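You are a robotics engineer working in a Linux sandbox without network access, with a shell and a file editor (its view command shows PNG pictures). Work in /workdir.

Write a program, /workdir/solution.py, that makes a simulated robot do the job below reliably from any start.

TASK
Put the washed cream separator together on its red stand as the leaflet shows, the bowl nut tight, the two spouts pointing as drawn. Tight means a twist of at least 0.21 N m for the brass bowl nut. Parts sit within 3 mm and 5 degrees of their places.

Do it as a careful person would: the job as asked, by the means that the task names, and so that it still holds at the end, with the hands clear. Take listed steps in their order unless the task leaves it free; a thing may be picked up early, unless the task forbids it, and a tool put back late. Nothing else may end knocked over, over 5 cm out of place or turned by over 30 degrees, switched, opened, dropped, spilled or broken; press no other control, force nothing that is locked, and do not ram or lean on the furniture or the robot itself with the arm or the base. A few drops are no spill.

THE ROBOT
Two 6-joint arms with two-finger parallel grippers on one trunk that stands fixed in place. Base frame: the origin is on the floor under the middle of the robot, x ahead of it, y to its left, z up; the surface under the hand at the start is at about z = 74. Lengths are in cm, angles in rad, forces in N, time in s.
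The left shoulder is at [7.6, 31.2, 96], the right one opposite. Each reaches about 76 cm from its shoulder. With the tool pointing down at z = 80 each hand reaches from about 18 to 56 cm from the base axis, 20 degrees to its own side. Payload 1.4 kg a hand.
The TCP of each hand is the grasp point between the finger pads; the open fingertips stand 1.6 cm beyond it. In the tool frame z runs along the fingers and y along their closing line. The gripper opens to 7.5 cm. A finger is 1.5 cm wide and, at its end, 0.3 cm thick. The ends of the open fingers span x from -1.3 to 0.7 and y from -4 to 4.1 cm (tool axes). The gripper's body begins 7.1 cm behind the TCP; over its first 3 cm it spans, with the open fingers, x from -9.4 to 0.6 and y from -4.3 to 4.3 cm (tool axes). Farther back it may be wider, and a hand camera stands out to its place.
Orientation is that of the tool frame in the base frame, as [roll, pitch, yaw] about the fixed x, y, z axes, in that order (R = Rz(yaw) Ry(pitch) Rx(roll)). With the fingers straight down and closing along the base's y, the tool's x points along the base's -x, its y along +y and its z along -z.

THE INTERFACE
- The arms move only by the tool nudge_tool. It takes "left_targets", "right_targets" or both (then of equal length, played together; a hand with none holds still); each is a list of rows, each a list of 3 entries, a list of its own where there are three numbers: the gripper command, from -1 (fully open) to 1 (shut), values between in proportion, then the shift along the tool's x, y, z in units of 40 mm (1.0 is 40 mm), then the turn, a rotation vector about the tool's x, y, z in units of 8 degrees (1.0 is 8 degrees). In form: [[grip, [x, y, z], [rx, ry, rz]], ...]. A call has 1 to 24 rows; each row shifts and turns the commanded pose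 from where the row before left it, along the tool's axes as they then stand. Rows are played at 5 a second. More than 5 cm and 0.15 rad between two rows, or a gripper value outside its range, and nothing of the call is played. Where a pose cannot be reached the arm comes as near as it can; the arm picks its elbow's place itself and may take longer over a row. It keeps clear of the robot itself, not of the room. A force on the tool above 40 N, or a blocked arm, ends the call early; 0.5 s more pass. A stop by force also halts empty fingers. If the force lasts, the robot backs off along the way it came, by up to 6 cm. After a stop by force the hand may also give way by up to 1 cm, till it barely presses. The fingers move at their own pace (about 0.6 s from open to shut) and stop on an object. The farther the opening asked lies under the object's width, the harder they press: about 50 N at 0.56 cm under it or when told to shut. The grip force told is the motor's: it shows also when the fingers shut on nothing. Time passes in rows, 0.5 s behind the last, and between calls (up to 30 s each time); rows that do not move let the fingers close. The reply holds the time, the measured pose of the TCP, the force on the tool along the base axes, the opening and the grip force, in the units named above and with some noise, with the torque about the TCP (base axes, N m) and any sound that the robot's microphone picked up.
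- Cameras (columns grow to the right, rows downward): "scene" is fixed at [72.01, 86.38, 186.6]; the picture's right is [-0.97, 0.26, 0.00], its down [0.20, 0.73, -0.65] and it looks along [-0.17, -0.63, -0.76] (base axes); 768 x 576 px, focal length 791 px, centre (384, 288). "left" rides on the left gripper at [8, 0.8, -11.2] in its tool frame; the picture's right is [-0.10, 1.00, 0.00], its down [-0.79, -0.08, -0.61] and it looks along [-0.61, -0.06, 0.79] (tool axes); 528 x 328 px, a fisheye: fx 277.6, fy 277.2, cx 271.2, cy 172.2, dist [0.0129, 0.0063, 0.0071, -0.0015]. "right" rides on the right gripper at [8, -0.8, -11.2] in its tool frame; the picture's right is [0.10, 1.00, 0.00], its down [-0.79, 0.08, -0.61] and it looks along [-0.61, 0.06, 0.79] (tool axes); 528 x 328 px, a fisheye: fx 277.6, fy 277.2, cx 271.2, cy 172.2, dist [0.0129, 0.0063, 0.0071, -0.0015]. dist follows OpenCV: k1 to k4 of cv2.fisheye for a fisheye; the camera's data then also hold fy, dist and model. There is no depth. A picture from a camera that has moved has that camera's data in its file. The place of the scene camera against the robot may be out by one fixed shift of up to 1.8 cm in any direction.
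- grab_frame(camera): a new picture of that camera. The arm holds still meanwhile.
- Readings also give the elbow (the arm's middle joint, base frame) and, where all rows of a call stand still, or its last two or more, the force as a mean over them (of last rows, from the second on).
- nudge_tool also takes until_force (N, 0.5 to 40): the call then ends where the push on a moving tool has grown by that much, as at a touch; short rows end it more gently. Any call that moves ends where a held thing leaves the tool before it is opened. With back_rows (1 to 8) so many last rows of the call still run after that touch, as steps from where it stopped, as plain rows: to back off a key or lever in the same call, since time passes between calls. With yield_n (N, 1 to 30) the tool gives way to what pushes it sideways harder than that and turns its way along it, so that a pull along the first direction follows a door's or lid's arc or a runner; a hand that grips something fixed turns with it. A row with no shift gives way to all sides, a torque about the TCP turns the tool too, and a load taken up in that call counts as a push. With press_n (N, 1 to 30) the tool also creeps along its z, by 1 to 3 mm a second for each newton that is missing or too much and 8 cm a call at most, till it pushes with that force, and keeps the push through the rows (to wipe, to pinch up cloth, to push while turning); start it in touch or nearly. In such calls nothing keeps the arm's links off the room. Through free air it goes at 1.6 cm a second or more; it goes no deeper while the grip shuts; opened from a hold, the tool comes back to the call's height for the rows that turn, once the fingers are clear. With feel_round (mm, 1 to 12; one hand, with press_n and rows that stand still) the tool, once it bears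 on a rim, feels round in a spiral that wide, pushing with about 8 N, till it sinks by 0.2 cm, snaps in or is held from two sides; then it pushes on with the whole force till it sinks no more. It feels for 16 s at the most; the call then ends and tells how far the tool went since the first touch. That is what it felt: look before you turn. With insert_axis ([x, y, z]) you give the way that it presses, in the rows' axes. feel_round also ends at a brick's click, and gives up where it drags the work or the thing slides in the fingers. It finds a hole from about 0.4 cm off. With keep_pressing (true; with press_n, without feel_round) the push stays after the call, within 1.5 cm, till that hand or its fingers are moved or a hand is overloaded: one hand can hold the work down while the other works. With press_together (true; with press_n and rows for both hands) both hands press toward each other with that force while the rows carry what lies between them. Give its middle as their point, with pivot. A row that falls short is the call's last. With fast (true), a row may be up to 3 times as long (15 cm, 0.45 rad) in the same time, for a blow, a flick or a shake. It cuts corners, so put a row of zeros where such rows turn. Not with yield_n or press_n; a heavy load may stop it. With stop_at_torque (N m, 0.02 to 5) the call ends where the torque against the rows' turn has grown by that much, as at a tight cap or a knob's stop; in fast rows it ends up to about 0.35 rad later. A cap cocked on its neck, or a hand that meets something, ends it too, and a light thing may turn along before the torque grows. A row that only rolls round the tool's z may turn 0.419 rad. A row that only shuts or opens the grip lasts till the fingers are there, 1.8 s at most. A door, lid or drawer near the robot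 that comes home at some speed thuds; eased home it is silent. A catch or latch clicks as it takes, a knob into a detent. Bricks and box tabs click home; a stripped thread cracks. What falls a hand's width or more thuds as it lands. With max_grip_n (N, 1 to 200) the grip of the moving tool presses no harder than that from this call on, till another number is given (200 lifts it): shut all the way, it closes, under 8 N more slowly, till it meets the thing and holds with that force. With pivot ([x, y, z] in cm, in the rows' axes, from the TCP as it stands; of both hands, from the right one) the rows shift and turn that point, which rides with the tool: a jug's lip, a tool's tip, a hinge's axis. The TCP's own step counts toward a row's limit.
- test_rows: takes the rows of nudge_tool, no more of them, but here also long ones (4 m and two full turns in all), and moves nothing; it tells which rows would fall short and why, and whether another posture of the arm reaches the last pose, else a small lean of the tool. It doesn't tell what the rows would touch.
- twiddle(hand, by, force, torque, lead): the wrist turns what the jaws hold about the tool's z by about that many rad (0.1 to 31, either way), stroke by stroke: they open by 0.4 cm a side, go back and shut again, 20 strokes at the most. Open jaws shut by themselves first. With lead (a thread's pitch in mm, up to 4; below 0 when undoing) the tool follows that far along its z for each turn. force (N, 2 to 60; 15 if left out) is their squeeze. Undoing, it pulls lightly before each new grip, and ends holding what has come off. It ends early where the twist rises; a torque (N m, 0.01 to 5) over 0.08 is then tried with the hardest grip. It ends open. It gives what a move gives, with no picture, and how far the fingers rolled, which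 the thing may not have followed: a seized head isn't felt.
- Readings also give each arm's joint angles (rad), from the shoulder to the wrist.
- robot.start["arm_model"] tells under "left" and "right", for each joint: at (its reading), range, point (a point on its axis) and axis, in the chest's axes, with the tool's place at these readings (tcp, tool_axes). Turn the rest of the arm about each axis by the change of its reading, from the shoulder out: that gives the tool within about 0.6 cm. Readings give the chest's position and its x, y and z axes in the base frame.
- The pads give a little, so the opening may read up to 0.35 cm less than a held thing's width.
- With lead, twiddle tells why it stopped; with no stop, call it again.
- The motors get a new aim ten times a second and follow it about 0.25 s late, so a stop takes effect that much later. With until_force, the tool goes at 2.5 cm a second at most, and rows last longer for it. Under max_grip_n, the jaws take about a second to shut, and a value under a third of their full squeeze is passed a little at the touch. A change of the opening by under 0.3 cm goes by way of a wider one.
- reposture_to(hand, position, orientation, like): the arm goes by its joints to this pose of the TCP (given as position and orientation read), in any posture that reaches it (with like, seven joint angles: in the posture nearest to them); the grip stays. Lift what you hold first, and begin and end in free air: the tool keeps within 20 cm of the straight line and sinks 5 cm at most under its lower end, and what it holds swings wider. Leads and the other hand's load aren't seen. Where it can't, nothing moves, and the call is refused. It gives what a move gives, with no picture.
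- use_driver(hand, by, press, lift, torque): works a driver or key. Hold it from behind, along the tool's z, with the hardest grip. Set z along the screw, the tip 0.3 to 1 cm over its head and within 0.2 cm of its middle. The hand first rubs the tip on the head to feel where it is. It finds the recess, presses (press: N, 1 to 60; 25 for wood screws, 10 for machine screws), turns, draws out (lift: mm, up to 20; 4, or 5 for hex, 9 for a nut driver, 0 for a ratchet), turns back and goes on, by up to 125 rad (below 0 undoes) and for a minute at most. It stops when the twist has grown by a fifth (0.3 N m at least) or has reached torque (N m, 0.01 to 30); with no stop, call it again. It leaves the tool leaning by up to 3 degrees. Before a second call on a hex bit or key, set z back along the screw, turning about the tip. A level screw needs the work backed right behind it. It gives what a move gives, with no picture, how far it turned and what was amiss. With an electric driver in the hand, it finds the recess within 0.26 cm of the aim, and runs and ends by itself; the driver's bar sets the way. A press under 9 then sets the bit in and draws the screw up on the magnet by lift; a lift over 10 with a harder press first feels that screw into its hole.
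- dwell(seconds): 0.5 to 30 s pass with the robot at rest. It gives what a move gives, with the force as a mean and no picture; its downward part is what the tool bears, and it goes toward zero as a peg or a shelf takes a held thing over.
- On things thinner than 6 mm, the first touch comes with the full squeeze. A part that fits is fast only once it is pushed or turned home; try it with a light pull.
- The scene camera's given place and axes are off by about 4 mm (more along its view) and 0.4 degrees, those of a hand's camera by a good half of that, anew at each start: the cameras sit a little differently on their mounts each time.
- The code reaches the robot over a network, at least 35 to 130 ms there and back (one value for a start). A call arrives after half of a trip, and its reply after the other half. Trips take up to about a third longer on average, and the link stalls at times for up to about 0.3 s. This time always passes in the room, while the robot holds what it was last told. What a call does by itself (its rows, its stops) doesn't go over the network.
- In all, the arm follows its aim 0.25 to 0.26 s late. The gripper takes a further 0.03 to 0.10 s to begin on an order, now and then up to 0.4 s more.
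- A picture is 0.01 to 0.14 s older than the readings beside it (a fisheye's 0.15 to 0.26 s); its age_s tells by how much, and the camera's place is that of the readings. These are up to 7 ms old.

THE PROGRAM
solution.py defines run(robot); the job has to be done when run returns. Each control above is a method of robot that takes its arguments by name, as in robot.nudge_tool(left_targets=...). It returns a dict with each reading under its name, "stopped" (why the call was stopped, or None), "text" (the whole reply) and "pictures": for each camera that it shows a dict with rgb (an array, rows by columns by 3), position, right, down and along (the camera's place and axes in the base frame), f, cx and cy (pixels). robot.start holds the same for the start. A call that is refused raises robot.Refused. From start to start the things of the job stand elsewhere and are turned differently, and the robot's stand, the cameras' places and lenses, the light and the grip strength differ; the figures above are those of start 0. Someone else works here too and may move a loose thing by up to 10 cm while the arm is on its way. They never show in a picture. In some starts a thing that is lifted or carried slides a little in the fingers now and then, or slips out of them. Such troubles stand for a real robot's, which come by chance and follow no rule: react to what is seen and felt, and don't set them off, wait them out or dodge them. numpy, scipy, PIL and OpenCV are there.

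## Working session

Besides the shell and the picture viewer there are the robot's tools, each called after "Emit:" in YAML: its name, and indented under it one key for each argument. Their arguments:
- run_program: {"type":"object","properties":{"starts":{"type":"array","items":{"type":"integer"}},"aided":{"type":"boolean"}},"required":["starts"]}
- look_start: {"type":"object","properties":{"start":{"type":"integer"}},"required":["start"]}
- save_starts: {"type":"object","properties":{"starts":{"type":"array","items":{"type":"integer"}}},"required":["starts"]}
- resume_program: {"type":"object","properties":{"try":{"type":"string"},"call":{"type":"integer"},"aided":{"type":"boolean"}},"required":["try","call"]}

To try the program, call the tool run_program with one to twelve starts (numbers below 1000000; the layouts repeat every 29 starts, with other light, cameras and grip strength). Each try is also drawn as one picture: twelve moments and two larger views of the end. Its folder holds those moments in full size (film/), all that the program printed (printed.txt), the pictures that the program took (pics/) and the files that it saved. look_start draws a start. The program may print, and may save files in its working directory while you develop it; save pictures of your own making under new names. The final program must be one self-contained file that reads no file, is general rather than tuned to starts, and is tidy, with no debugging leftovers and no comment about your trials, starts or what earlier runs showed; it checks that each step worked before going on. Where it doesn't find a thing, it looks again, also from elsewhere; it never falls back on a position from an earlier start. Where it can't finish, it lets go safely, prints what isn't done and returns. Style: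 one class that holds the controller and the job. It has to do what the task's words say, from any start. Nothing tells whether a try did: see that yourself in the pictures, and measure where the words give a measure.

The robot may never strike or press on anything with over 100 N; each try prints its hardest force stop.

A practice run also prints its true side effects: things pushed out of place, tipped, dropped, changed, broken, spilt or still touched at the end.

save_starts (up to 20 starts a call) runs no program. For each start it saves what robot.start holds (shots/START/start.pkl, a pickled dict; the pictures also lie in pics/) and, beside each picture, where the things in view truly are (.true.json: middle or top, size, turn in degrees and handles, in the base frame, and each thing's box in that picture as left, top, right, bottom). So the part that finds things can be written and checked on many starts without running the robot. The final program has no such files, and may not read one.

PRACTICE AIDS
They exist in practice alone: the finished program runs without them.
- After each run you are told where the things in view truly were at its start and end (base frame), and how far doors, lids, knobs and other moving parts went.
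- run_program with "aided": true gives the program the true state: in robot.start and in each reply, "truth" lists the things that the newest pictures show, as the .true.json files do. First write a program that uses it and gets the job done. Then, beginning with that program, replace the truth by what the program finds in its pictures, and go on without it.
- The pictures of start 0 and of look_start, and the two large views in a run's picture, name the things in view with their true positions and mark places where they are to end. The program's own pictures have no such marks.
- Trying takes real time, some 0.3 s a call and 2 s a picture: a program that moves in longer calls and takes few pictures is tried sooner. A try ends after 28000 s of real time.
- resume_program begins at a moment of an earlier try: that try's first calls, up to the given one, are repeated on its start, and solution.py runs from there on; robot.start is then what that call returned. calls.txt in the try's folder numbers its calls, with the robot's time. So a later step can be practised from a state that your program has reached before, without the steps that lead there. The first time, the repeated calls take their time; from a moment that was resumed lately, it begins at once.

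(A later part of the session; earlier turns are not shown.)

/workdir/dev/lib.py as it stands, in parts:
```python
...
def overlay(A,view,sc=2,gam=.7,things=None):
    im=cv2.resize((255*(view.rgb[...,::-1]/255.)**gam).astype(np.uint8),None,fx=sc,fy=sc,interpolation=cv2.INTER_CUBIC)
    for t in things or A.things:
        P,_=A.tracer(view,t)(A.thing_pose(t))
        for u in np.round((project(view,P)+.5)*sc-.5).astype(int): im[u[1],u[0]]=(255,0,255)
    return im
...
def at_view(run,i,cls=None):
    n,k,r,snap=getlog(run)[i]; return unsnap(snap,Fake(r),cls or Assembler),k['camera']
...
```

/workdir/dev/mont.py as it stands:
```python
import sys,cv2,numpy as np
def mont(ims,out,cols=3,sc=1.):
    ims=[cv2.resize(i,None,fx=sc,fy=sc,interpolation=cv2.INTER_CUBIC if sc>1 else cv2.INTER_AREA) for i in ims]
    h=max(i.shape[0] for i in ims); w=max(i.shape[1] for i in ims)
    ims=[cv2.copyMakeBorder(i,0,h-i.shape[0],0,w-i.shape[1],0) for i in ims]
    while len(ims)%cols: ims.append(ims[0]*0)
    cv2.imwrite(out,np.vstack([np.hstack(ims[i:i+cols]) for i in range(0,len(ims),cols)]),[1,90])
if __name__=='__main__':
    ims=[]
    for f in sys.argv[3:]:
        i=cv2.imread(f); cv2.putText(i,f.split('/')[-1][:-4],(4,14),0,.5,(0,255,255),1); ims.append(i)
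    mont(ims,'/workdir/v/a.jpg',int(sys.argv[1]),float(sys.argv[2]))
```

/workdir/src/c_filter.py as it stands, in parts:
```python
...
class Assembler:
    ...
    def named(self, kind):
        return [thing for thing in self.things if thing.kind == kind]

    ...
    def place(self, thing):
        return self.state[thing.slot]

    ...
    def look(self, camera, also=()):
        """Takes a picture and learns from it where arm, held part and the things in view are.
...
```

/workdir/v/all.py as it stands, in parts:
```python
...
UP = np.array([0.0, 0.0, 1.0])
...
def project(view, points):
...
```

```bash
cd /workdir; awk '/TURNPLAN/{f=1} f' runs/026_start3/trace.txt | cut -c1-230 | head -130
```

```text
TURNPLAN cost 2.8 turner right tilt 68 from 65 by 70 | hold tilt 78 askew -61 back 0.4 2.8s
    route risk 0.56 legs 3 top 97 3.1s
351   l travel (53.2 9.7 84.1) miss (-0.06 -0.07 -0.21) (-0.3 0.0 -0.2) F(-1 0 2) Tz0.04/-0.01 w7.47 g0.0 
352 LOOK left ok 8 lost [] True 0.59 nut(53.16 3.36 90.10) base(53.1 3.0 81.8) t0 y-44.0
353   l steady_bowl (53.1 7.2 83.6) miss (0.22 0.03 -0.06) (0.6 0.4 0.2) F(2 1 1) Tz-0.03/0.0 w7.47 g0.0 
354 LOOK left ok 7 lost ['white spout0.10'] None - nut(53.18 3.41 90.11) base(53.1 3.0 81.8) t0 y-44.0
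355   l settle (53.1 7.2 83.5) miss (-0.08 0.01 -0.03) (0.2 0.0 0.1) F(-6 -0 2) Tz-0.01/0.0 w7.47 g0.0 
356   l steady_bowl (53.1 3.8 82.8) miss (0.05 0.01 0.03) (-0.0 -0.0 0.4) F(2 1 -0) Tz-0.07/-0.01 w7.47 g0.0 
357   l shut F(-1 -0 -0) Tz-0.01/0.02 w6.73 g50.4 
    route risk 0.74 legs 2 top 100 4.8s
360   r travel (53.3 2.7 94.6) miss (-0.04 -0.03 -0.31) (-0.7 0.5 -0.1) F(-8 -2 -2) Tz0.04/-0.02 w4.38 g0.1 
361 LOOK right ok 3 lost ['tank0.07'] True 0.71 nut(53.09 3.12 90.16) base(53.0 2.9 81.8) t0 y-44.0
362   r screw (53.2 2.4 91.7) miss (0.17 -0.02 0.06) (0.4 -0.9 0.1) F(2 1 1) Tz0.01/-0.01 w4.38 g0.1 
363   r settle (53.2 2.4 91.7) miss (-0.08 -0.00 0.10) (0.3 -0.0 0.1) F(3 0 2) Tz-0.03/0.01 w4.38 g0.1 
364   r shut F(6 2 2) Tz-0.04/-0.02 w2.83 g51.2 
365   r screw (52.5 2.9 91.5) miss (-0.09 -0.08 -0.05) (-0.2 0.5 -0.7) F(0 -0 -1) Tz0.07/0.03 w2.83 g51.4 
366   r open F(2 1 -2) Tz0.02/0.01 w4.42 g0.1 
367   r screw (53.2 2.6 91.6) miss (-0.08 -0.02 -0.15) (0.1 0.2 0.4) F(-8 -1 -0) Tz-0.04/-0.01 w4.42 g0.2 
368 LOOK right ok 3 lost ['tank0.06'] True 0.45 nut(53.13 2.81 90.10) base(53.0 2.9 81.8) t0 y-44.0
369   r settle (53.3 2.1 91.6) miss (-0.04 0.05 0.06) (0.0 -0.2 -0.0) F(-9 -1 0) Tz-0.03/0.02 w4.42 g0.0 
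370   r shut F(10 2 3) Tz-0.08/0.04 w2.85 g51.2 
371   r screw (52.4 2.8 91.4) miss (0.16 -0.08 -0.16) (0.4 0.3 -0.5) F(-5 -4 3) Tz0.07/-0.06 w2.85 g51.1 
372   r open F(0 -1 2) Tz0.04/0.06 w4.45 g0.1 
373   r screw (53.1 2.5 91.6) miss (-0.08 0.00 -0.09) (0.0 0.2 0.3) F(-9 -1 -1) Tz-0.04/0.05 w4.45 g0.1 
374 LOOK right ok 3 lost ['tank0.04'] True 0.48 nut(53.20 2.89 90.06) base(53.1 3.0 81.7) t1 y-44.0
375   r settle (53.3 2.2 91.5) miss (0.03 0.03 0.08) (0.0 -0.2 0.1) F(3 1 2) Tz-0.04/0.01 w4.45 g0.1 
376   r shut F(-9 -2 0) Tz0.01/0.06 w2.91 g50.8 
377   r screw (52.4 2.8 91.3) miss (0.08 -0.06 -0.14) (0.8 0.4 -1.2) F(-4 -2 5) Tz0.1/-0.05 w2.91 g51.1 
378   r open F(0 -0 1) Tz0.05/0.1 w4.4 g0.0 
379   r screw (53.1 2.4 91.5) miss (-0.17 -0.01 -0.22) (0.1 0.2 0.4) F(-2 1 2) Tz-0.03/0.05 w4.4 g0.1 
380 LOOK right ok 3 lost ['tank0.09'] True 0.58 nut(53.18 2.99 90.02) base(53.1 3.1 81.7) t2 y-45.0
381   r settle (53.3 2.3 91.5) miss (0.01 0.02 0.02) (-0.1 -0.1 -0.3) F(-9 -2 -1) Tz-0.04/0.02 w4.4 g0.1 
382   r shut F(8 1 0) Tz0.06/0.01 w2.9 g50.8 
383   r screw (52.4 2.7 91.3) miss (0.23 0.05 0.04) (1.1 -0.1 -1.4) F(-1 -1 0) Tz0.14/-0.11 w2.86 g51.1 
384   r open F(1 1 1) Tz0.05/0.09 w4.41 g0.0 
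385   r screw (53.1 2.4 91.5) miss (-0.10 0.04 -0.13) (0.1 0.5 0.1) F(-8 -1 -0) Tz-0.04/0.07 w4.41 g0.1 
386 LOOK right ok 3 lost ['tank0.07'] True 0.51 nut(53.17 2.91 89.99) base(53.1 3.1 81.7) t2 y-45.0
387   r settle (53.3 2.2 91.5) miss (-0.03 -0.06 -0.04) (0.0 -0.3 0.1) F(-8 -2 0) Tz-0.02/0.0 w4.41 g0.0 
388   r shut F(5 1 1) Tz0.02/-0.02 w2.83 g51.4 
389   r screw (52.4 2.7 91.3) miss (0.16 -0.13 -0.09) (0.7 0.6 -1.2) F(-3 -0 3) Tz0.09/-0.08 w2.82 g50.6 
390   r open F(-2 -1 0) Tz0.06/0.02 w4.43 g0.1 
391   r screw (53.1 2.4 91.5) miss (-0.20 0.02 -0.24) (-0.0 0.2 0.3) F(0 0 1) Tz-0.08/0.02 w4.43 g0.1 
392 LOOK right ok 3 lost ['tank0.09'] True 0.52 nut(53.20 2.99 89.95) base(53.1 3.1 81.6) t3 y-45.0
393   r settle (53.3 2.3 91.4) miss (0.13 0.00 0.08) (0.0 0.1 0.0) F(-8 -1 0) Tz-0.02/-0.01 w4.43 g0.1 
394   r settle (53.3 2.3 91.4) miss (-0.03 0.01 0.04) (-0.0 -0.0 -0.2) F(-7 -1 -1) Tz-0.02/0.02 w4.43 g0.1 
395   r shut F(-4 -1 1) Tz-0.03/0.02 w2.91 g50.5 
396   r screw (52.4 2.7 91.2) miss (0.10 -0.14 -0.12) (1.2 0.9 -1.6) F(-7 -4 3) Tz0.12/-0.06 w2.9 g50.5 
397   r open F(-4 -2 2) Tz0.06/0.07 w4.36 g0.0 
398   r screw (53.1 2.4 91.4) miss (-0.21 0.01 -0.15) (-0.0 0.4 0.3) F(-8 -1 -2) Tz0.02/0.04 w4.36 g0.1 
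399 LOOK right ok 3 lost ['tank0.08'] True 0.53 nut(53.05 3.08 89.93) base(53.1 3.1 81.6) t3 y-45.0
400   r settle (53.2 2.4 91.4) miss (0.05 0.03 0.03) (0.1 -0.2 0.1) F(-2 -1 1) Tz-0.03/0.02 w4.36 g0.1 
401   r shut F(8 1 2) Tz-0.01/-0.01 w2.82 g51.5 
402   r screw (52.4 2.7 91.2) miss (0.26 -0.07 -0.06) (1.2 0.3 -1.4) F(-1 -1 2) Tz0.15/-0.06 w2.86 g51.3 
403   r open F(-1 0 1) Tz0.07/0.06 w4.39 g0.0 
404   r screw (53.1 2.3 91.4) miss (-0.12 0.07 -0.09) (0.1 0.2 0.1) F(1 0 1) Tz-0.02/0.04 w4.39 g0.0 
405 LOOK right ok 3 lost ['tank0.09'] True 0.51 nut(53.18 2.96 89.90) base(53.1 3.1 81.7) t3 y-45.0
406   r shut F(8 1 1) Tz-0.03/0.01 w2.79 g51.1 
407   r screw (52.4 2.7 91.2) miss (0.18 -0.13 -0.17) (1.2 0.5 -1.6) F(-2 -2 2) Tz0.15/-0.08 w2.81 g50.9 
408   r open F(-1 -1 -0) Tz0.09/0.05 w4.4 g0.1 
409   r screw (53.1 2.4 91.4) miss (-0.22 0.05 -0.11) (-0.1 0.5 0.1) F(-9 -1 -1) Tz-0.04/0.02 w4.4 g0.1 
410 LOOK right ok 3 lost ['tank0.12'] True 0.54 nut(53.16 3.01 89.87) base(53.1 3.1 81.6) t3 y-45.0
411   r shut F(7 2 1) Tz-0.06/0.03 w2.87 g51.6 
412   r screw (52.4 2.7 91.2) miss (0.27 -0.11 -0.03) (1.2 0.0 -1.3) F(-1 -0 1) Tz0.06/-0.04 w2.83 g50.9 
413   r open F(-1 -0 1) Tz0.04/0.09 w4.43 g0.0 
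414   r screw (53.1 2.3 91.3) miss (-0.18 0.03 -0.11) (0.1 -0.1 0.3) F(-7 -1 -1) Tz-0.09/0.04 w4.43 g0.0 
415 LOOK right ok 3 lost ['tank0.12'] True 0.54 nut(53.15 3.03 89.84) base(53.1 3.1 81.6) t3 y-45.0
416   r shut F(1 0 -0) Tz0.06/0.05 w2.92 g51.1 
417   r screw (52.4 2.7 91.1) miss (0.18 -0.09 -0.15) (1.1 0.4 -1.8) F(-3 -2 4) Tz0.14/-0.04 w2.93 g51.0 
418   r open F(-1 -1 2) Tz0.05/0.1 w4.39 g0.1 
419   r screw (53.1 2.3 91.3) miss (-0.25 0.11 -0.10) (-0.1 0.3 0.2) F(-8 -1 -0) Tz-0.02/0.06 w4.39 g0.0 
420 LOOK right ok 3 lost ['tank0.11'] True 0.53 nut(53.11 2.93 89.81) base(53.1 3.1 81.6) t3 y-45.0
421   r settle (53.2 2.3 91.3) miss (0.05 -0.01 0.00) (-0.0 0.0 0.1) F(-6 -1 -1) Tz-0.03/-0.01 w4.39 g0.1 
422   r shut F(8 1 1) Tz-0.05/0.04 w2.81 g51.2 
423   r screw (52.4 2.7 91.1) miss (0.26 -0.05 -0.09) (1.3 0.3 -2.0) F(-4 -2 5) Tz0.14/-0.08 w2.81 g51.7 
424   r open F(-2 -2 2) Tz0.06/0.1 w4.44 g0.0 
425   r screw (53.1 2.3 91.3) miss (-0.22 0.07 -0.15) (-0.1 0.5 0.2) F(-8 -1 -0) Tz0.0/0.02 w4.44 g0.1 
426 LOOK right ok 3 lost ['tank0.08'] True 0.55 nut(53.19 2.94 89.77) base(53.1 3.1 81.6) t3 y-45.0
427   r shut F(-8 -2 0) Tz-0.01/0.02 w2.82 g50.9 
428   r screw (52.4 2.7 91.1) miss (0.29 -0.09 -0.01) (0.9 -0.0 -1.9) F(-3 -1 2) Tz0.1/-0.05 w2.79 g49.4 
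429   r open F(-2 -1 1) Tz0.01/0.09 w4.38 g0.1 
430   r screw (53.1 2.3 91.2) miss (-0.14 0.09 0.01) (-0.0 0.2 0.3) F(-6 -1 -2) Tz-0.02/0.05 w4.38 g0.0 
431 LOOK right ok 3 lost ['tank0.14'] True 0.58 nut(53.19 2.98 89.76) base(53.1 3.1 81.6) t3 y-45.0
432   r shut F(1 -1 2) Tz-0.04/0.01 w2.82 g50.9 
433   r screw (52.4 2.7 91.1) miss (0.31 -0.22 -0.07) (1.2 0.6 -2.6) F(-10 -5 5) Tz0.19/-0.12 w2.8 g51.0 
434   r open F(-1 -1 3) Tz0.06/0.09 w4.39 g0.1 
435   r screw (53.1 2.3 91.2) miss (-0.11 0.07 -0.03) (0.0 0.1 0.5) F(-8 -1 0) Tz-0.01/-0.01 w4.39 g0.1 
436 LOOK right ok 3 lost ['tank0.12'] True 0.53 nut(53.16 3.19 89.74) base(53.1 3.3 81.5) t5 y-45.0
437   r settle (53.3 2.5 91.2) miss (-0.04 0.01 -0.02) (-0.0 0.0 -0.1) F(-7 -1 -1) Tz-0.02/0.0 w4.39 g0.1 
438   r shut F(8 0 3) Tz-0.01/0.02 w2.79 g51.3 
439   r screw (52.4 2.7 91.0) miss (0.36 -0.28 -0.08) (1.6 1.0 -2.7) F(-6 -2 7) Tz0.22/-0.18 w2.79 g51.3 
440   r open F(-3 -2 2) Tz0.05/0.05 w4.42 g0.0 
441   r screw (53.1 2.4 91.2) miss (-0.15 0.07 -0.10) (-0.1 0.3 0.2) F(-8 -1 0) Tz-0.01/-0.02 w4.42 g0.1 
442 LOOK right ok 3 lost ['tank0.12'] True 0.54 nut(53.20 3.26 89.70) base(53.2 3.4 81.4) t6 y-46.0
443   r settle (53.3 2.6 91.2) miss (0.08 0.06 0.05) (-0.1 0.2 -0.0) F(-7 -3 -1) Tz-0.03/0.04 w4.42 g0.1 
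444   r shut F(-5 -2 1) Tz0.04/-0.09 w2.8 g51.1 
445   r screw (52.4 2.7 91.0) miss (-0.02 -0.07 -0.25) (-0.8 -0.0 -34.2) F(-5 -2 0) Tz-0.03/0.0 w0.0 g35.9 stopped in row 8 (right hand): the held thing left the tool; the commanded pose is now the measured one
446   r open F(-4 -3 1) Tz-0.06/0.02 w4.41 g0.0 
447   r screw (53.1 2.4 91.2) miss (-0.05 0.02 0.12) (0.3 -0.0 0.1) F(-8 -0 -0) Tz-0.04/-0.04 w4.41 g0.1 
448 LOOK right ok 2 lost ['tank0.07', 'hood0.16'] True 0.31 nut(53.20 3.22 89.67) base(53.2 4.2 80.8) t17 y-45.0
449   r settle (53.3 2.5 91.2) miss (-0.01 0.03 -0.02) (0.2 -0.1 -0.3) F(-9 -2 0) Tz-0.05/-0.01 w4.41 g0.1 
450   r shut F(3 -0 1) Tz-0.03/-0.02 w0.01 g39.4 
PRINT Trying again: the fingers missed the nut.
451   r open F(3 1 1) Tz-0.05/-0.02 w6.0 g0.1 
452   r tighten (53.3 2.5 94.0) miss (0.02 -0.01 0.31) (0.2 -0.4 -0.2) F(5 0 0) Tz0.04/0.02 w6.0 g0.1 
    route risk 0.85 legs 2 top 100 3.4s
454   r travel (17.0 -53.6 100.0) miss (-0.29 0.26 -0.32) (0.4 -0.2 -0.6) F(-0 3 -2) Tz0.02/0.02 w7.48 g0.1 
456   l open F(-1 1 -1) Tz0.01/0.05 w7.52 g0.1 
457   l tighten (53.1 9.5 84.3) miss (-0.10 -0.03 -0.05) (-0.5 -0.1 -0.5) F(-5 -2 -0) Tz0.1/0.0 w7.52 g0.0 
TURNPLAN cost 2.8 turner right tilt 68 from 65 by 70 | hold tilt 78 askew -60 back 0.4 1.3s
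    route risk 0.48 legs 2 top 84 0.4s
458   l travel (53.0 9.3 84.1) miss (0.00 -0.16 -0.59) (1.4 -0.7 0.6) F(5 0 -2) Tz0.03/0.03 w7.52 g0.1 
459 LOOK left ok 8 lost [] True 0.58 nut(53.16 3.24 89.66) base(53.0 3.0 81.8) t0 y-46.0
460   l steady_bowl (53.1 6.9 83.5) miss (0.11 0.05 -0.35) (0.6 0.3 0.5) F(2 0 -1) Tz-0.01/-0.01 w7.52 g0.2 
461 LOOK left ok 6 lost ['white spout0.08', 'hood0.21'] None - nut(53.16 3.26 89.66) base(53.0 3.0 81.8) t0 y-46.0
462   l settle (53.1 6.9 83.5) miss (-0.04 -0.01 -0.14) (0.0 0.3 -0.0) F(-3 0 2) Tz-0.03/0.01 w7.52 g0.1 
463   l steady_bowl (53.1 3.5 82.8) miss (0.16 0.01 -0.05) (-0.4 0.2 0.2) F(-6 1 2) Tz-0.04/0.03 w7.52 g0.1 
464   l settle (53.1 3.5 82.8) miss (-0.01 0.00 0.05) (-0.1 0.0 -0.2) F(-4 2 1) Tz0.0/0.01 w7.52 g0.1 
465   l shut F(-6 3 3) Tz0.08/0.04 w6.72 g50.3 
    route risk 0.81 legs 2 top 100 2.5s
468   r travel (53.3 2.6 94.2) miss (-0.05 -0.02 -0.09) (-0.1 0.2 -0.6) F(-10 -1 -1) Tz0.01/-0.04 w4.4 g0.0 
469 LOOK right ok 3 lost ['tank0.04'] True 0.69 nut(52.99 3.05 89.68) base(53.1 3.0 81.7) t1 y-47.0
470   r screw (53.1 2.4 91.2) miss (0.20 0.02 0.42) (0.2 -1.1 0.2) F(8 1 0) Tz0.0/-0.04 w4.4 g0.1 
471   r settle (53.1 2.4 91.2) miss (-0.10 -0.03 -0.18) (-0.1 0.3 0.1) F(-4 -1 -2) Tz0.01/-0.01 w4.4 g0.1 
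472   r settle (53.1 2.4 91.2) miss (0.10 0.06 0.15) (0.1 -0.3 0.2) F(9 2 0) Tz-0.02/0.03 w4.4 g0.1 
473   r shut F(-2 -1 1) Tz0.03/0.05 w2.81 g50.6 
474   r screw (52.3 2.6 91.0) miss (0.15 -0.25 -0.32) (0.6 0.9 -1.7) F(-6 -4 8) Tz0.16/-0.06 w2.81 g50.9 
475   r open F(-4 -4 2) Tz0.05/0.06 w4.41 g0.0 
476   r screw (53.0 2.3 91.1) miss (-0.09 0.07 0.20) (0.5 -0.1 -0.1) F(3 1 1) Tz-0.05/0.04 w4.41 g0.1 
477 LOOK right ok 3 lost ['tank0.04'] True 0.56 nut(53.08 2.96 89.67) base(53.1 3.2 81.5) t4 y-46.0
478   r settle (53.2 2.3 91.2) miss (-0.00 0.04 0.15) (0.2 -0.1 0.0) F(-3 -1 -1) Tz0.0/0.01 w4.41 g0.2 
```

```bash
cd /workdir; awk '/STEP plug/{f=1} f' runs/026_start21/trace.txt | cut -c1-210 | head -75
```

```text
STEP plug t 2811
PLAN plug left cost 1.59 tilt 58 askew 4 floor 7.7 (-0.5 -0.0 9.0) 0.5s
    route risk 0.78 legs 2 top 104 2.6s
914   r travel (17.0 -53.6 100.0) miss (-0.62 0.50 -0.70) (-0.4 -1.7 -0.8) F(-1 2 -2) Tz0.02/0.02 w7.49 g0.1 
    route risk 0.42 legs 2 top 100 1.3s
915   l travel (44.3 20.7 88.4) miss (0.25 0.08 0.35) (-0.2 -0.2 -1.1) F(1 -0 0) Tz0.01/0.01 w3.99 g0.0 
916 LOOK left ok 4 lost [] True 0.57 plug(44.79 20.64 75.62) TRUE(-0.69 0.26 -0.22) tilt0
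917   l pick (44.3 20.7 86.8) miss (-0.10 -0.06 -0.20) (0.3 0.0 -0.3) F(0 -1 2) Tz0.02/0.0 w3.99 g0.2 
918   l settle (44.3 20.7 86.8) miss (-0.04 -0.05 -0.05) (-0.3 0.1 0.2) F(0 0 1) Tz0.03/0.01 w3.99 g0.0 
919   l pick (44.3 20.7 84.6) miss (0.03 -0.01 -0.01) (-0.1 -0.0 0.2) F(1 -0 2) Tz0.0/0.04 w3.99 g0.1 
920   l shut F(-3 0 2) Tz-0.01/0.02 w2.08 g24.5 
921   l pick (44.2 20.6 88.0) miss (-0.12 -0.11 0.05) (0.0 0.1 -0.1) F(-0 -0 -2) Tz0.01/0.04 w2.08 g24.1 
922 LOOK left ok 4 lost [] True 0.72 plug(45.40 20.43 78.90) lean1.7 TRUE(-1.20 0.47 -0.20) tilt0
923 LOOK scene ok 5 lost [] None - plug(45.41 20.43 78.90) lean1.7 TRUE(-1.21 0.37 -0.20) tilt0
    route risk 0.88 legs 3 top 116 2.9s
924   l travel (53.1 8.2 113.0) miss (0.29 0.04 0.50) (-0.2 -1.0 -1.3) F(-4 1 -3) Tz0.04/0.05 w2.08 g24.0 
925 LOOK left ok 2 lost [] True 0.73 plug(53.65 7.71 103.47) lean2.5 TRUE(-1.05 0.49 -0.37) tilt3
926 LOOK scene ok 6 lost [] True 0.31 plug(53.52 7.75 103.48) lean2.4 TRUE(-0.92 0.45 -0.38) tilt3
927   l lower (52.8 8.4 111.5) miss (-0.21 -0.02 -0.09) (-0.0 0.4 0.2) F(4 -2 3) Tz0.02/0.02 w2.08 g24.5 
928 LOOK left ok 2 lost [] True 0.71 plug(54.35 7.75 102.44) lean0.3 TRUE(-1.35 0.65 -0.44) tilt0
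929 LOOK scene ok 6 lost [] True 0.32 plug(54.70 7.62 102.45) lean1.8 TRUE(-1.70 0.78 -0.45) tilt0
930   l settle (52.6 8.6 111.4) miss (-0.15 0.04 -0.27) (0.1 0.9 0.3) F(3 -1 2) Tz-0.03/0.04 w2.08 g24.0 
931   l settle (52.6 8.6 111.4) miss (0.03 -0.07 -0.11) (-0.1 -0.2 0.1) F(-4 2 -3) Tz-0.01/0.01 w2.08 g24.4 
932   l settle (52.6 8.6 111.4) miss (0.08 -0.05 0.33) (-0.2 -0.5 0.1) F(5 -3 3) Tz-0.01/0.02 w2.08 g25.0 
933   l settle (52.6 8.6 111.4) miss (-0.05 0.06 -0.25) (0.1 0.1 -0.0) F(-4 1 -3) Tz-0.05/0.01 w2.08 g24.3 
934   l lower (52.6 8.6 105.9) miss (-0.10 -0.02 0.06) (0.2 0.4 -0.1) F(5 -2 1) Tz0.01/0.05 w2.08 g24.3 
935   l settle (52.6 8.6 105.8) miss (-0.04 0.01 -0.07) (-0.0 -0.0 -0.1) F(-2 0 -2) Tz-0.03/0.04 w2.08 g23.8 
936   l lower (52.6 8.6 104.1) miss (-0.78 0.39 -1.50) (1.5 3.3 -0.1) F(2 -2 7) Tz0.01/0.02 w2.08 g24.3 
937   l lower (52.6 8.6 103.7) miss (-1.06 0.44 -1.83) (2.0 4.3 -0.1) F(3 -1 8) Tz0.05/0.03 w2.08 g24.3 
939   l lower (52.6 8.6 103.7) miss (-1.09 0.55 -1.83) (2.0 4.3 0.0) F(-1 2 3) Tz-0.02/0.05 w2.08 g24.0 
940 LOOK left ok 2 lost [] True 0.63 plug(53.83 7.90 96.74) lean10.1 TRUE(-0.53 0.30 -0.44) tilt5
941 LOOK scene ok 5 lost [] None - plug(53.86 7.92 96.75) lean10.1 TRUE(-0.56 0.28 -0.45) tilt5
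LOWER plug False (0, 0)
942   l put (53.7 8.0 112.8) miss (-0.05 0.04 0.35) (-0.3 -0.4 -0.7) F(6 -2 3) Tz0.02/0.02 w2.08 g24.5 
    route risk 0.00 legs 1 top 113 0.3s
943   l travel (52.2 8.7 112.6) miss (-0.01 0.03 0.43) (-0.5 -0.6 -0.9) F(4 -2 2) Tz-0.04/0.0 w2.08 g24.2 
944 LOOK left ok 2 lost [] True 0.68 plug(53.95 7.80 103.36) lean0.8 TRUE(-1.55 0.80 -0.66) tilt4
945 LOOK scene ok 4 lost ['plug0.21'] False 0.21 plug(53.94 7.81 103.36) lean0.8 TRUE(-1.54 0.79 -0.76) tilt4
946   l lower (52.1 8.8 111.1) miss (0.04 0.03 -0.13) (0.3 0.2 -0.3) F(-1 0 0) Tz0.03/0.02 w2.08 g24.5 
947 LOOK left ok 2 lost [] True 0.70 plug(53.81 7.81 102.55) lean0.6 TRUE(-1.61 0.79 -0.65) tilt4
948 LOOK scene ok 4 lost ['plug0.27'] False 0.27 plug(53.80 7.82 102.55) lean0.6 TRUE(-1.60 0.78 -0.65) tilt4
949   l settle (52.1 8.8 111.0) miss (0.02 -0.03 0.05) (0.3 0.1 -0.1) F(3 -2 1) Tz0.0/0.02 w2.08 g25.0 
950   l lower (52.1 8.8 105.5) miss (0.08 0.05 -0.15) (-0.3 -0.1 0.2) F(-1 1 1) Tz0.03/0.04 w2.08 g23.8 
951   l settle (52.1 8.8 105.4) miss (-0.15 0.03 -0.28) (0.1 0.5 0.2) F(1 -1 4) Tz0.01/-0.01 w2.08 g24.3 
952   l settle (52.1 8.8 105.4) miss (-0.17 0.09 -0.27) (0.5 0.9 0.1) F(-4 3 -1) Tz0.07/0.04 w2.08 g24.2 
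953   l settle (52.1 8.8 105.4) miss (-0.18 0.07 -0.25) (0.4 0.7 -0.0) F(-3 2 -0) Tz-0.01/0.01 w2.08 g24.2 
954   l settle (52.1 8.8 105.4) miss (-0.09 0.12 -0.24) (0.1 0.4 -0.1) F(-2 1 -1) Tz-0.05/0.01 w2.08 g24.1 
955   l lower (52.1 8.8 103.7) miss (-0.59 0.16 -1.65) (1.5 3.4 -0.3) F(-1 -0 8) Tz0.08/0.02 w2.08 g23.9 
956   l lower (52.1 8.8 103.3) miss (-0.73 0.23 -2.01) (1.8 4.1 -0.3) F(0 -1 8) Tz0.09/0.02 w2.08 g24.8 
958   l lower (52.1 8.8 103.3) miss (-0.85 0.34 -2.10) (2.1 4.5 0.2) F(3 -1 5) Tz-0.03/0.06 w2.08 g24.4 
959 LOOK left ok 2 lost [] True 0.45 plug(54.39 7.78 97.05) lean2.0 TRUE(-1.69 0.72 -0.65) tilt1
960 LOOK scene ok 5 lost [] True 0.44 plug(54.49 7.80 97.06) lean2.0 TRUE(-1.79 0.70 -0.66) tilt1
LOWER plug False (0, 0)
961   l put (52.9 8.5 112.3) miss (-0.07 0.06 0.33) (-0.3 -0.3 -0.8) F(-1 0 -3) Tz0.02/0.02 w2.08 g24.1 
    route risk 0.00 legs 1 top 112 0.3s
962   l travel (52.1 8.8 112.3) miss (0.04 0.07 0.41) (-0.4 -0.4 -0.7) F(2 0 -1) Tz-0.05/0.01 w2.08 g24.4 
963 LOOK left ok 2 lost [] True 0.65 plug(53.29 7.98 103.31) lean3.5 TRUE(-1.39 0.72 -0.81) tilt1
964 LOOK scene ok 4 lost ['plug0.12'] False 0.12 plug(53.29 7.99 103.32) lean3.5 TRUE(-1.39 0.71 -0.82) tilt1
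965   l lower (52.2 8.9 110.7) miss (-0.00 -0.15 0.08) (0.4 -0.4 -0.4) F(3 -2 2) Tz0.04/0.01 w2.08 g24.6 
966 LOOK left ok 2 lost [] True 0.65 plug(53.78 8.03 102.27) lean0.7 TRUE(-1.58 0.67 -0.87) tilt3
967 LOOK scene ok 4 lost ['plug0.28'] False 0.28 plug(53.77 8.03 102.28) lean0.7 TRUE(-1.57 0.67 -0.88) tilt3
968   l settle (52.2 8.9 110.6) miss (0.06 0.00 -0.08) (-0.2 -0.2 -0.2) F(-1 0 0) Tz-0.01/0.06 w2.08 g24.0 
969   l settle (52.2 8.9 110.6) miss (-0.06 0.06 -0.16) (0.1 0.4 0.1) F(-1 -0 0) Tz0.01/-0.01 w2.08 g24.6 
970   l settle (52.2 8.9 110.6) miss (-0.04 0.01 0.19) (0.1 0.3 0.0) F(2 -1 0) Tz0.07/0.02 w2.08 g24.6 
971   l settle (52.2 8.9 110.6) miss (-0.02 0.07 -0.12) (0.1 0.2 0.2) F(-3 1 -2) Tz0.03/-0.01 w2.08 g23.9 
972   l lower (52.2 8.9 105.2) miss (-0.06 0.02 -0.32) (0.1 0.4 0.2) F(-0 0 2) Tz0.01/-0.02 w2.08 g23.6 
973   l settle (52.2 8.9 105.0) miss (-0.13 0.12 -0.45) (0.6 0.9 0.0) F(-4 3 -0) Tz-0.03/0.01 w2.08 g24.3 
974   l settle (52.2 8.9 105.0) miss (-0.18 -0.02 -0.42) (0.4 1.0 0.0) F(-1 0 4) Tz0.03/0.0 w2.08 g24.3 
975   l settle (52.2 8.9 105.0) miss (-0.16 0.01 -0.43) (0.3 0.8 0.1) F(2 -1 4) Tz0.01/-0.02 w2.08 g24.3 
976   l settle (52.2 8.9 105.0) miss (-0.12 0.13 -0.36) (0.3 0.8 0.0) F(2 -1 5) Tz-0.04/-0.01 w2.08 g23.8 
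977   l lower (52.2 8.9 103.4) miss (-0.37 0.25 -1.82) (1.5 3.4 -0.3) F(-2 0 9) Tz-0.05/0.02 w2.08 g24.2 
978   l lower (52.2 8.9 103.0) miss (-0.64 0.25 -2.17) (1.9 4.3 -0.2) F(-3 1 8) Tz0.0/0.03 w2.08 g23.6 
980   l lower (52.2 8.9 103.0) miss (-0.69 0.33 -2.15) (1.9 4.3 -0.3) F(-0 0 8) Tz-0.04/0.0 w2.08 g23.9 
981 LOOK left ok 1 lost ['plug-'] False - plug(55.20 7.35 97.10) lean4.7 TRUE(-2.40 1.15 -0.70) tilt1
982 LOOK scene ok 5 lost [] True 0.38 plug(54.98 7.44 97.08) lean2.9 TRUE(-2.18 1.06 -0.68) tilt1
```

```bash
cd /workdir; awk '/STEP plug/{f=1} f' runs/026_start25/trace.txt | cut -c1-210 | head -60; cat runs/026_start25/printed.txt
```

```text
STEP plug t 2332
PLAN plug right cost 0.75 tilt 45 askew -10 floor 7.7 (-0.6 -0.0 9.2) 0.9s
    route risk 0.92 legs 3 top 108 4.6s
756   r travel (39.5 9.7 88.6) miss (0.14 -0.02 -0.04) (-0.1 -0.0 -0.4) F(-2 -1 2) Tz0.03/-0.01 w3.97 g0.0 
757 LOOK right ok 5 lost [] True 0.61 plug(39.93 10.10 75.60) TRUE(-0.13 -0.10 -0.20) tilt0
758   r pick (39.5 9.7 87.0) miss (0.01 -0.02 -0.07) (-0.0 -0.2 -0.2) F(-1 0 2) Tz0.0/0.04 w3.97 g0.3 
759   r pick (39.5 9.7 84.8) miss (-0.02 0.04 0.11) (0.4 0.1 0.2) F(-2 -3 2) Tz0.01/-0.01 w3.97 g0.0 
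760   r shut F(-1 1 2) Tz-0.01/0.0 w2.09 g20.7 
761   r pick (39.6 9.8 88.2) miss (-0.03 -0.01 0.36) (-0.0 -0.0 0.0) F(0 0 -1) Tz-0.01/0.0 w2.09 g20.5 
762 LOOK right ok 5 lost [] True 0.61 plug(39.44 9.72 78.54) lean4.6 TRUE(0.36 0.18 -0.24) tilt1
763 LOOK scene ok 5 lost [] None - plug(39.44 9.72 78.54) lean4.6 TRUE(0.36 0.18 -0.14) tilt1
    route risk 0.98 legs 3 top 116 4.7s
764   r travel (47.8 -2.1 113.1) miss (0.09 -0.06 -0.01) (-0.3 0.3 -0.3) F(-2 -3 -3) Tz0.02/-0.04 w2.09 g19.8 
765 LOOK right ok 2 lost [] True 0.73 plug(49.01 -1.43 104.07) lean3.9 TRUE(-0.61 -0.27 -0.27) tilt5
766 LOOK scene ok 6 lost [] True 0.88 plug(49.01 -1.43 104.07) lean4.2 TRUE(-0.61 -0.27 -0.27) tilt5
767   r lower (47.7 -2.1 111.6) miss (-0.03 -0.09 -0.07) (0.1 0.3 -0.1) F(-4 -2 -3) Tz0.0/-0.02 w2.09 g20.5 
768 LOOK right ok 2 lost [] True 0.76 plug(48.41 -1.63 102.40) lean0.5 TRUE(-0.31 -0.17 -0.10) tilt1
769 LOOK scene ok 6 lost [] True 0.85 plug(48.40 -1.63 102.40) lean0.4 TRUE(-0.30 -0.17 -0.10) tilt1
770   r settle (47.7 -2.2 111.5) miss (0.08 0.12 0.41) (0.6 -0.7 -0.2) F(6 4 3) Tz-0.01/-0.01 w2.09 g20.8 
771   r settle (47.7 -2.2 111.5) miss (0.02 0.02 -0.04) (-0.3 -0.1 0.1) F(4 3 4) Tz-0.03/0.02 w2.09 g20.1 
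772   r lower (47.7 -2.2 106.0) miss (-0.02 0.02 0.07) (-0.2 -0.0 0.2) F(4 4 1) Tz0.0/0.0 w2.09 g20.7 
773   r lower (47.7 -2.2 104.2) miss (-0.18 -0.00 -0.22) (-0.2 0.3 0.1) F(4 2 2) Tz-0.08/-0.01 w2.09 g20.3 
774   r lower (47.7 -2.2 103.8) miss (-0.06 -0.14 -0.15) (-0.0 0.3 -0.1) F(-2 -2 -2) Tz-0.04/0.01 w2.09 g19.8 
775 LOOK right ok 2 lost [] True 0.73 plug(48.35 -1.56 94.73) lean0.1 TRUE(-0.35 -0.24 -0.13) tilt1
776 LOOK scene ok 5 lost [] None - plug(48.37 -1.57 94.74) lean0.1 TRUE(-0.37 -0.13 -0.14) tilt1
777   r settle (47.6 -2.2 103.9) miss (-0.04 -0.03 0.05) (-0.0 0.1 -0.1) F(4 3 2) Tz0.0/0.0 w2.1 g20.2 
LOWER plug True (0, 0)
778   r open F(3 2 3) Tz0.0/0.0 w3.99 g0.0 
779 LOOK right ok 2 lost [] True 0.66 plug(48.18 -1.82 94.46) TRUE(-0.08 0.12 -0.06) tilt0
780 LOOK scene ok 4 lost [] None - plug(48.18 -1.82 94.47) TRUE(-0.08 0.12 -0.07) tilt0
MISFIT plug 0.54 (-0.09 0.12 0.12) lean (6.5) plug(48.18 -1.82 94.47) TRUE(-0.08 0.12 -0.07) tilt0
781   r withdraw (47.6 -2.1 106.9) miss (-0.03 0.03 -0.27) (-0.1 0.1 -0.1) F(-3 -3 -2) Tz-0.01/-0.04 w3.99 g0.1 
CK 17 781
PRINT The cream separator is put together.
    route risk 0.40 legs 2 top 107 1.5s
783   r travel (17.0 -53.6 100.0) miss (-0.24 0.19 0.21) (0.0 0.4 -0.4) F(-0 2 -1) Tz0.01/0.01 w7.49 g0.1 
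784 LOOK scene ok 5 lost []
END stand(48.26 -1.94 73.95) yaw-179.7±0.5 (0.00 0.00 0.00)
END float(48.27 -2.02 91.29) TRUE(0.03 0.22 0.11) tilt0 (0.01 -0.08 17.34)
END chamber(48.37 -1.72 90.42) TRUE(-0.17 -0.08 -0.02) tilt0 (0.10 0.21 16.47)
END nut(48.24 -1.96 89.12) (-0.03 -0.02 15.18)
END silver disc(48.20 -1.87 84.54) (-0.07 0.07 10.59)
END silver disc(48.20 -1.87 83.40) (-0.07 0.07 9.45)
END silver disc(48.20 -1.87 85.30) (-0.07 0.07 11.35)
END brass disc(48.20 -1.87 85.69) (-0.07 0.07 11.74)
END silver disc(48.20 -1.87 84.92) (-0.07 0.07 10.97)
END yellow spout(48.28 -1.79 87.07) yaw-90.3±0.5 TRUE(-0.18 -0.06 -0.07) tilt0 yaw-90.0 (0.01 0.14 13.12)
END tank(48.30 -1.67 93.52) TRUE(-0.20 -0.03 -0.12) tilt0 (0.04 0.27 19.57)
END silver disc(48.20 -1.87 83.78) (-0.07 0.07 9.83)
END white spout(48.29 -1.91 81.06) yaw88.4±0.5 TRUE(-0.19 -0.04 -0.06) tilt0 yaw90.0 (0.02 0.02 7.11)
END holder(48.20 -1.87 83.01) (-0.07 0.07 9.06)
END silver disc(48.20 -1.87 84.16) (-0.07 0.07 10.21)
END plug(48.30 -1.65 94.47) TRUE(-0.20 -0.05 -0.07) tilt0 (0.04 0.29 20.52)
END hood(48.22 -1.82 83.20) (-0.04 0.12 9.25)
END base(48.20 -1.87 81.87) (-0.07 0.07 7.92)
END ring(48.25 -1.87 82.25) (-0.01 0.07 8.30)
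PRINT calls 784 real 5774 cpu 620
Trying again: the ring has slipped out of the fingers.
The cream separator is put together.
calls 784 real 5774 cpu 620
```

```bash
cd /workdir/dev; python - <<'E'
from lib import *
ims=[]
for i in (922,928,947,959):
    A,c=at_view('026_start21',i); v=A.look(c); ims.append(overlay(A,v,1.5))
for i in (926,929,948,960):
    A,c=at_view('026_start21',i); v=A.look(c); im=overlay(A,v,3); p=(project(v,A.place(A.named('tank')[0])+8*UP)*3).astype(int)
    ims.append(im[max(p[1]-246,0):p[1]+246,p[0]-396:p[0]+396])
mont(ims[:4],'/workdir/v/a.jpg',2); mont(ims[4:],'/workdir/v/b.jpg',2)
E
```

```text
(no output)
```

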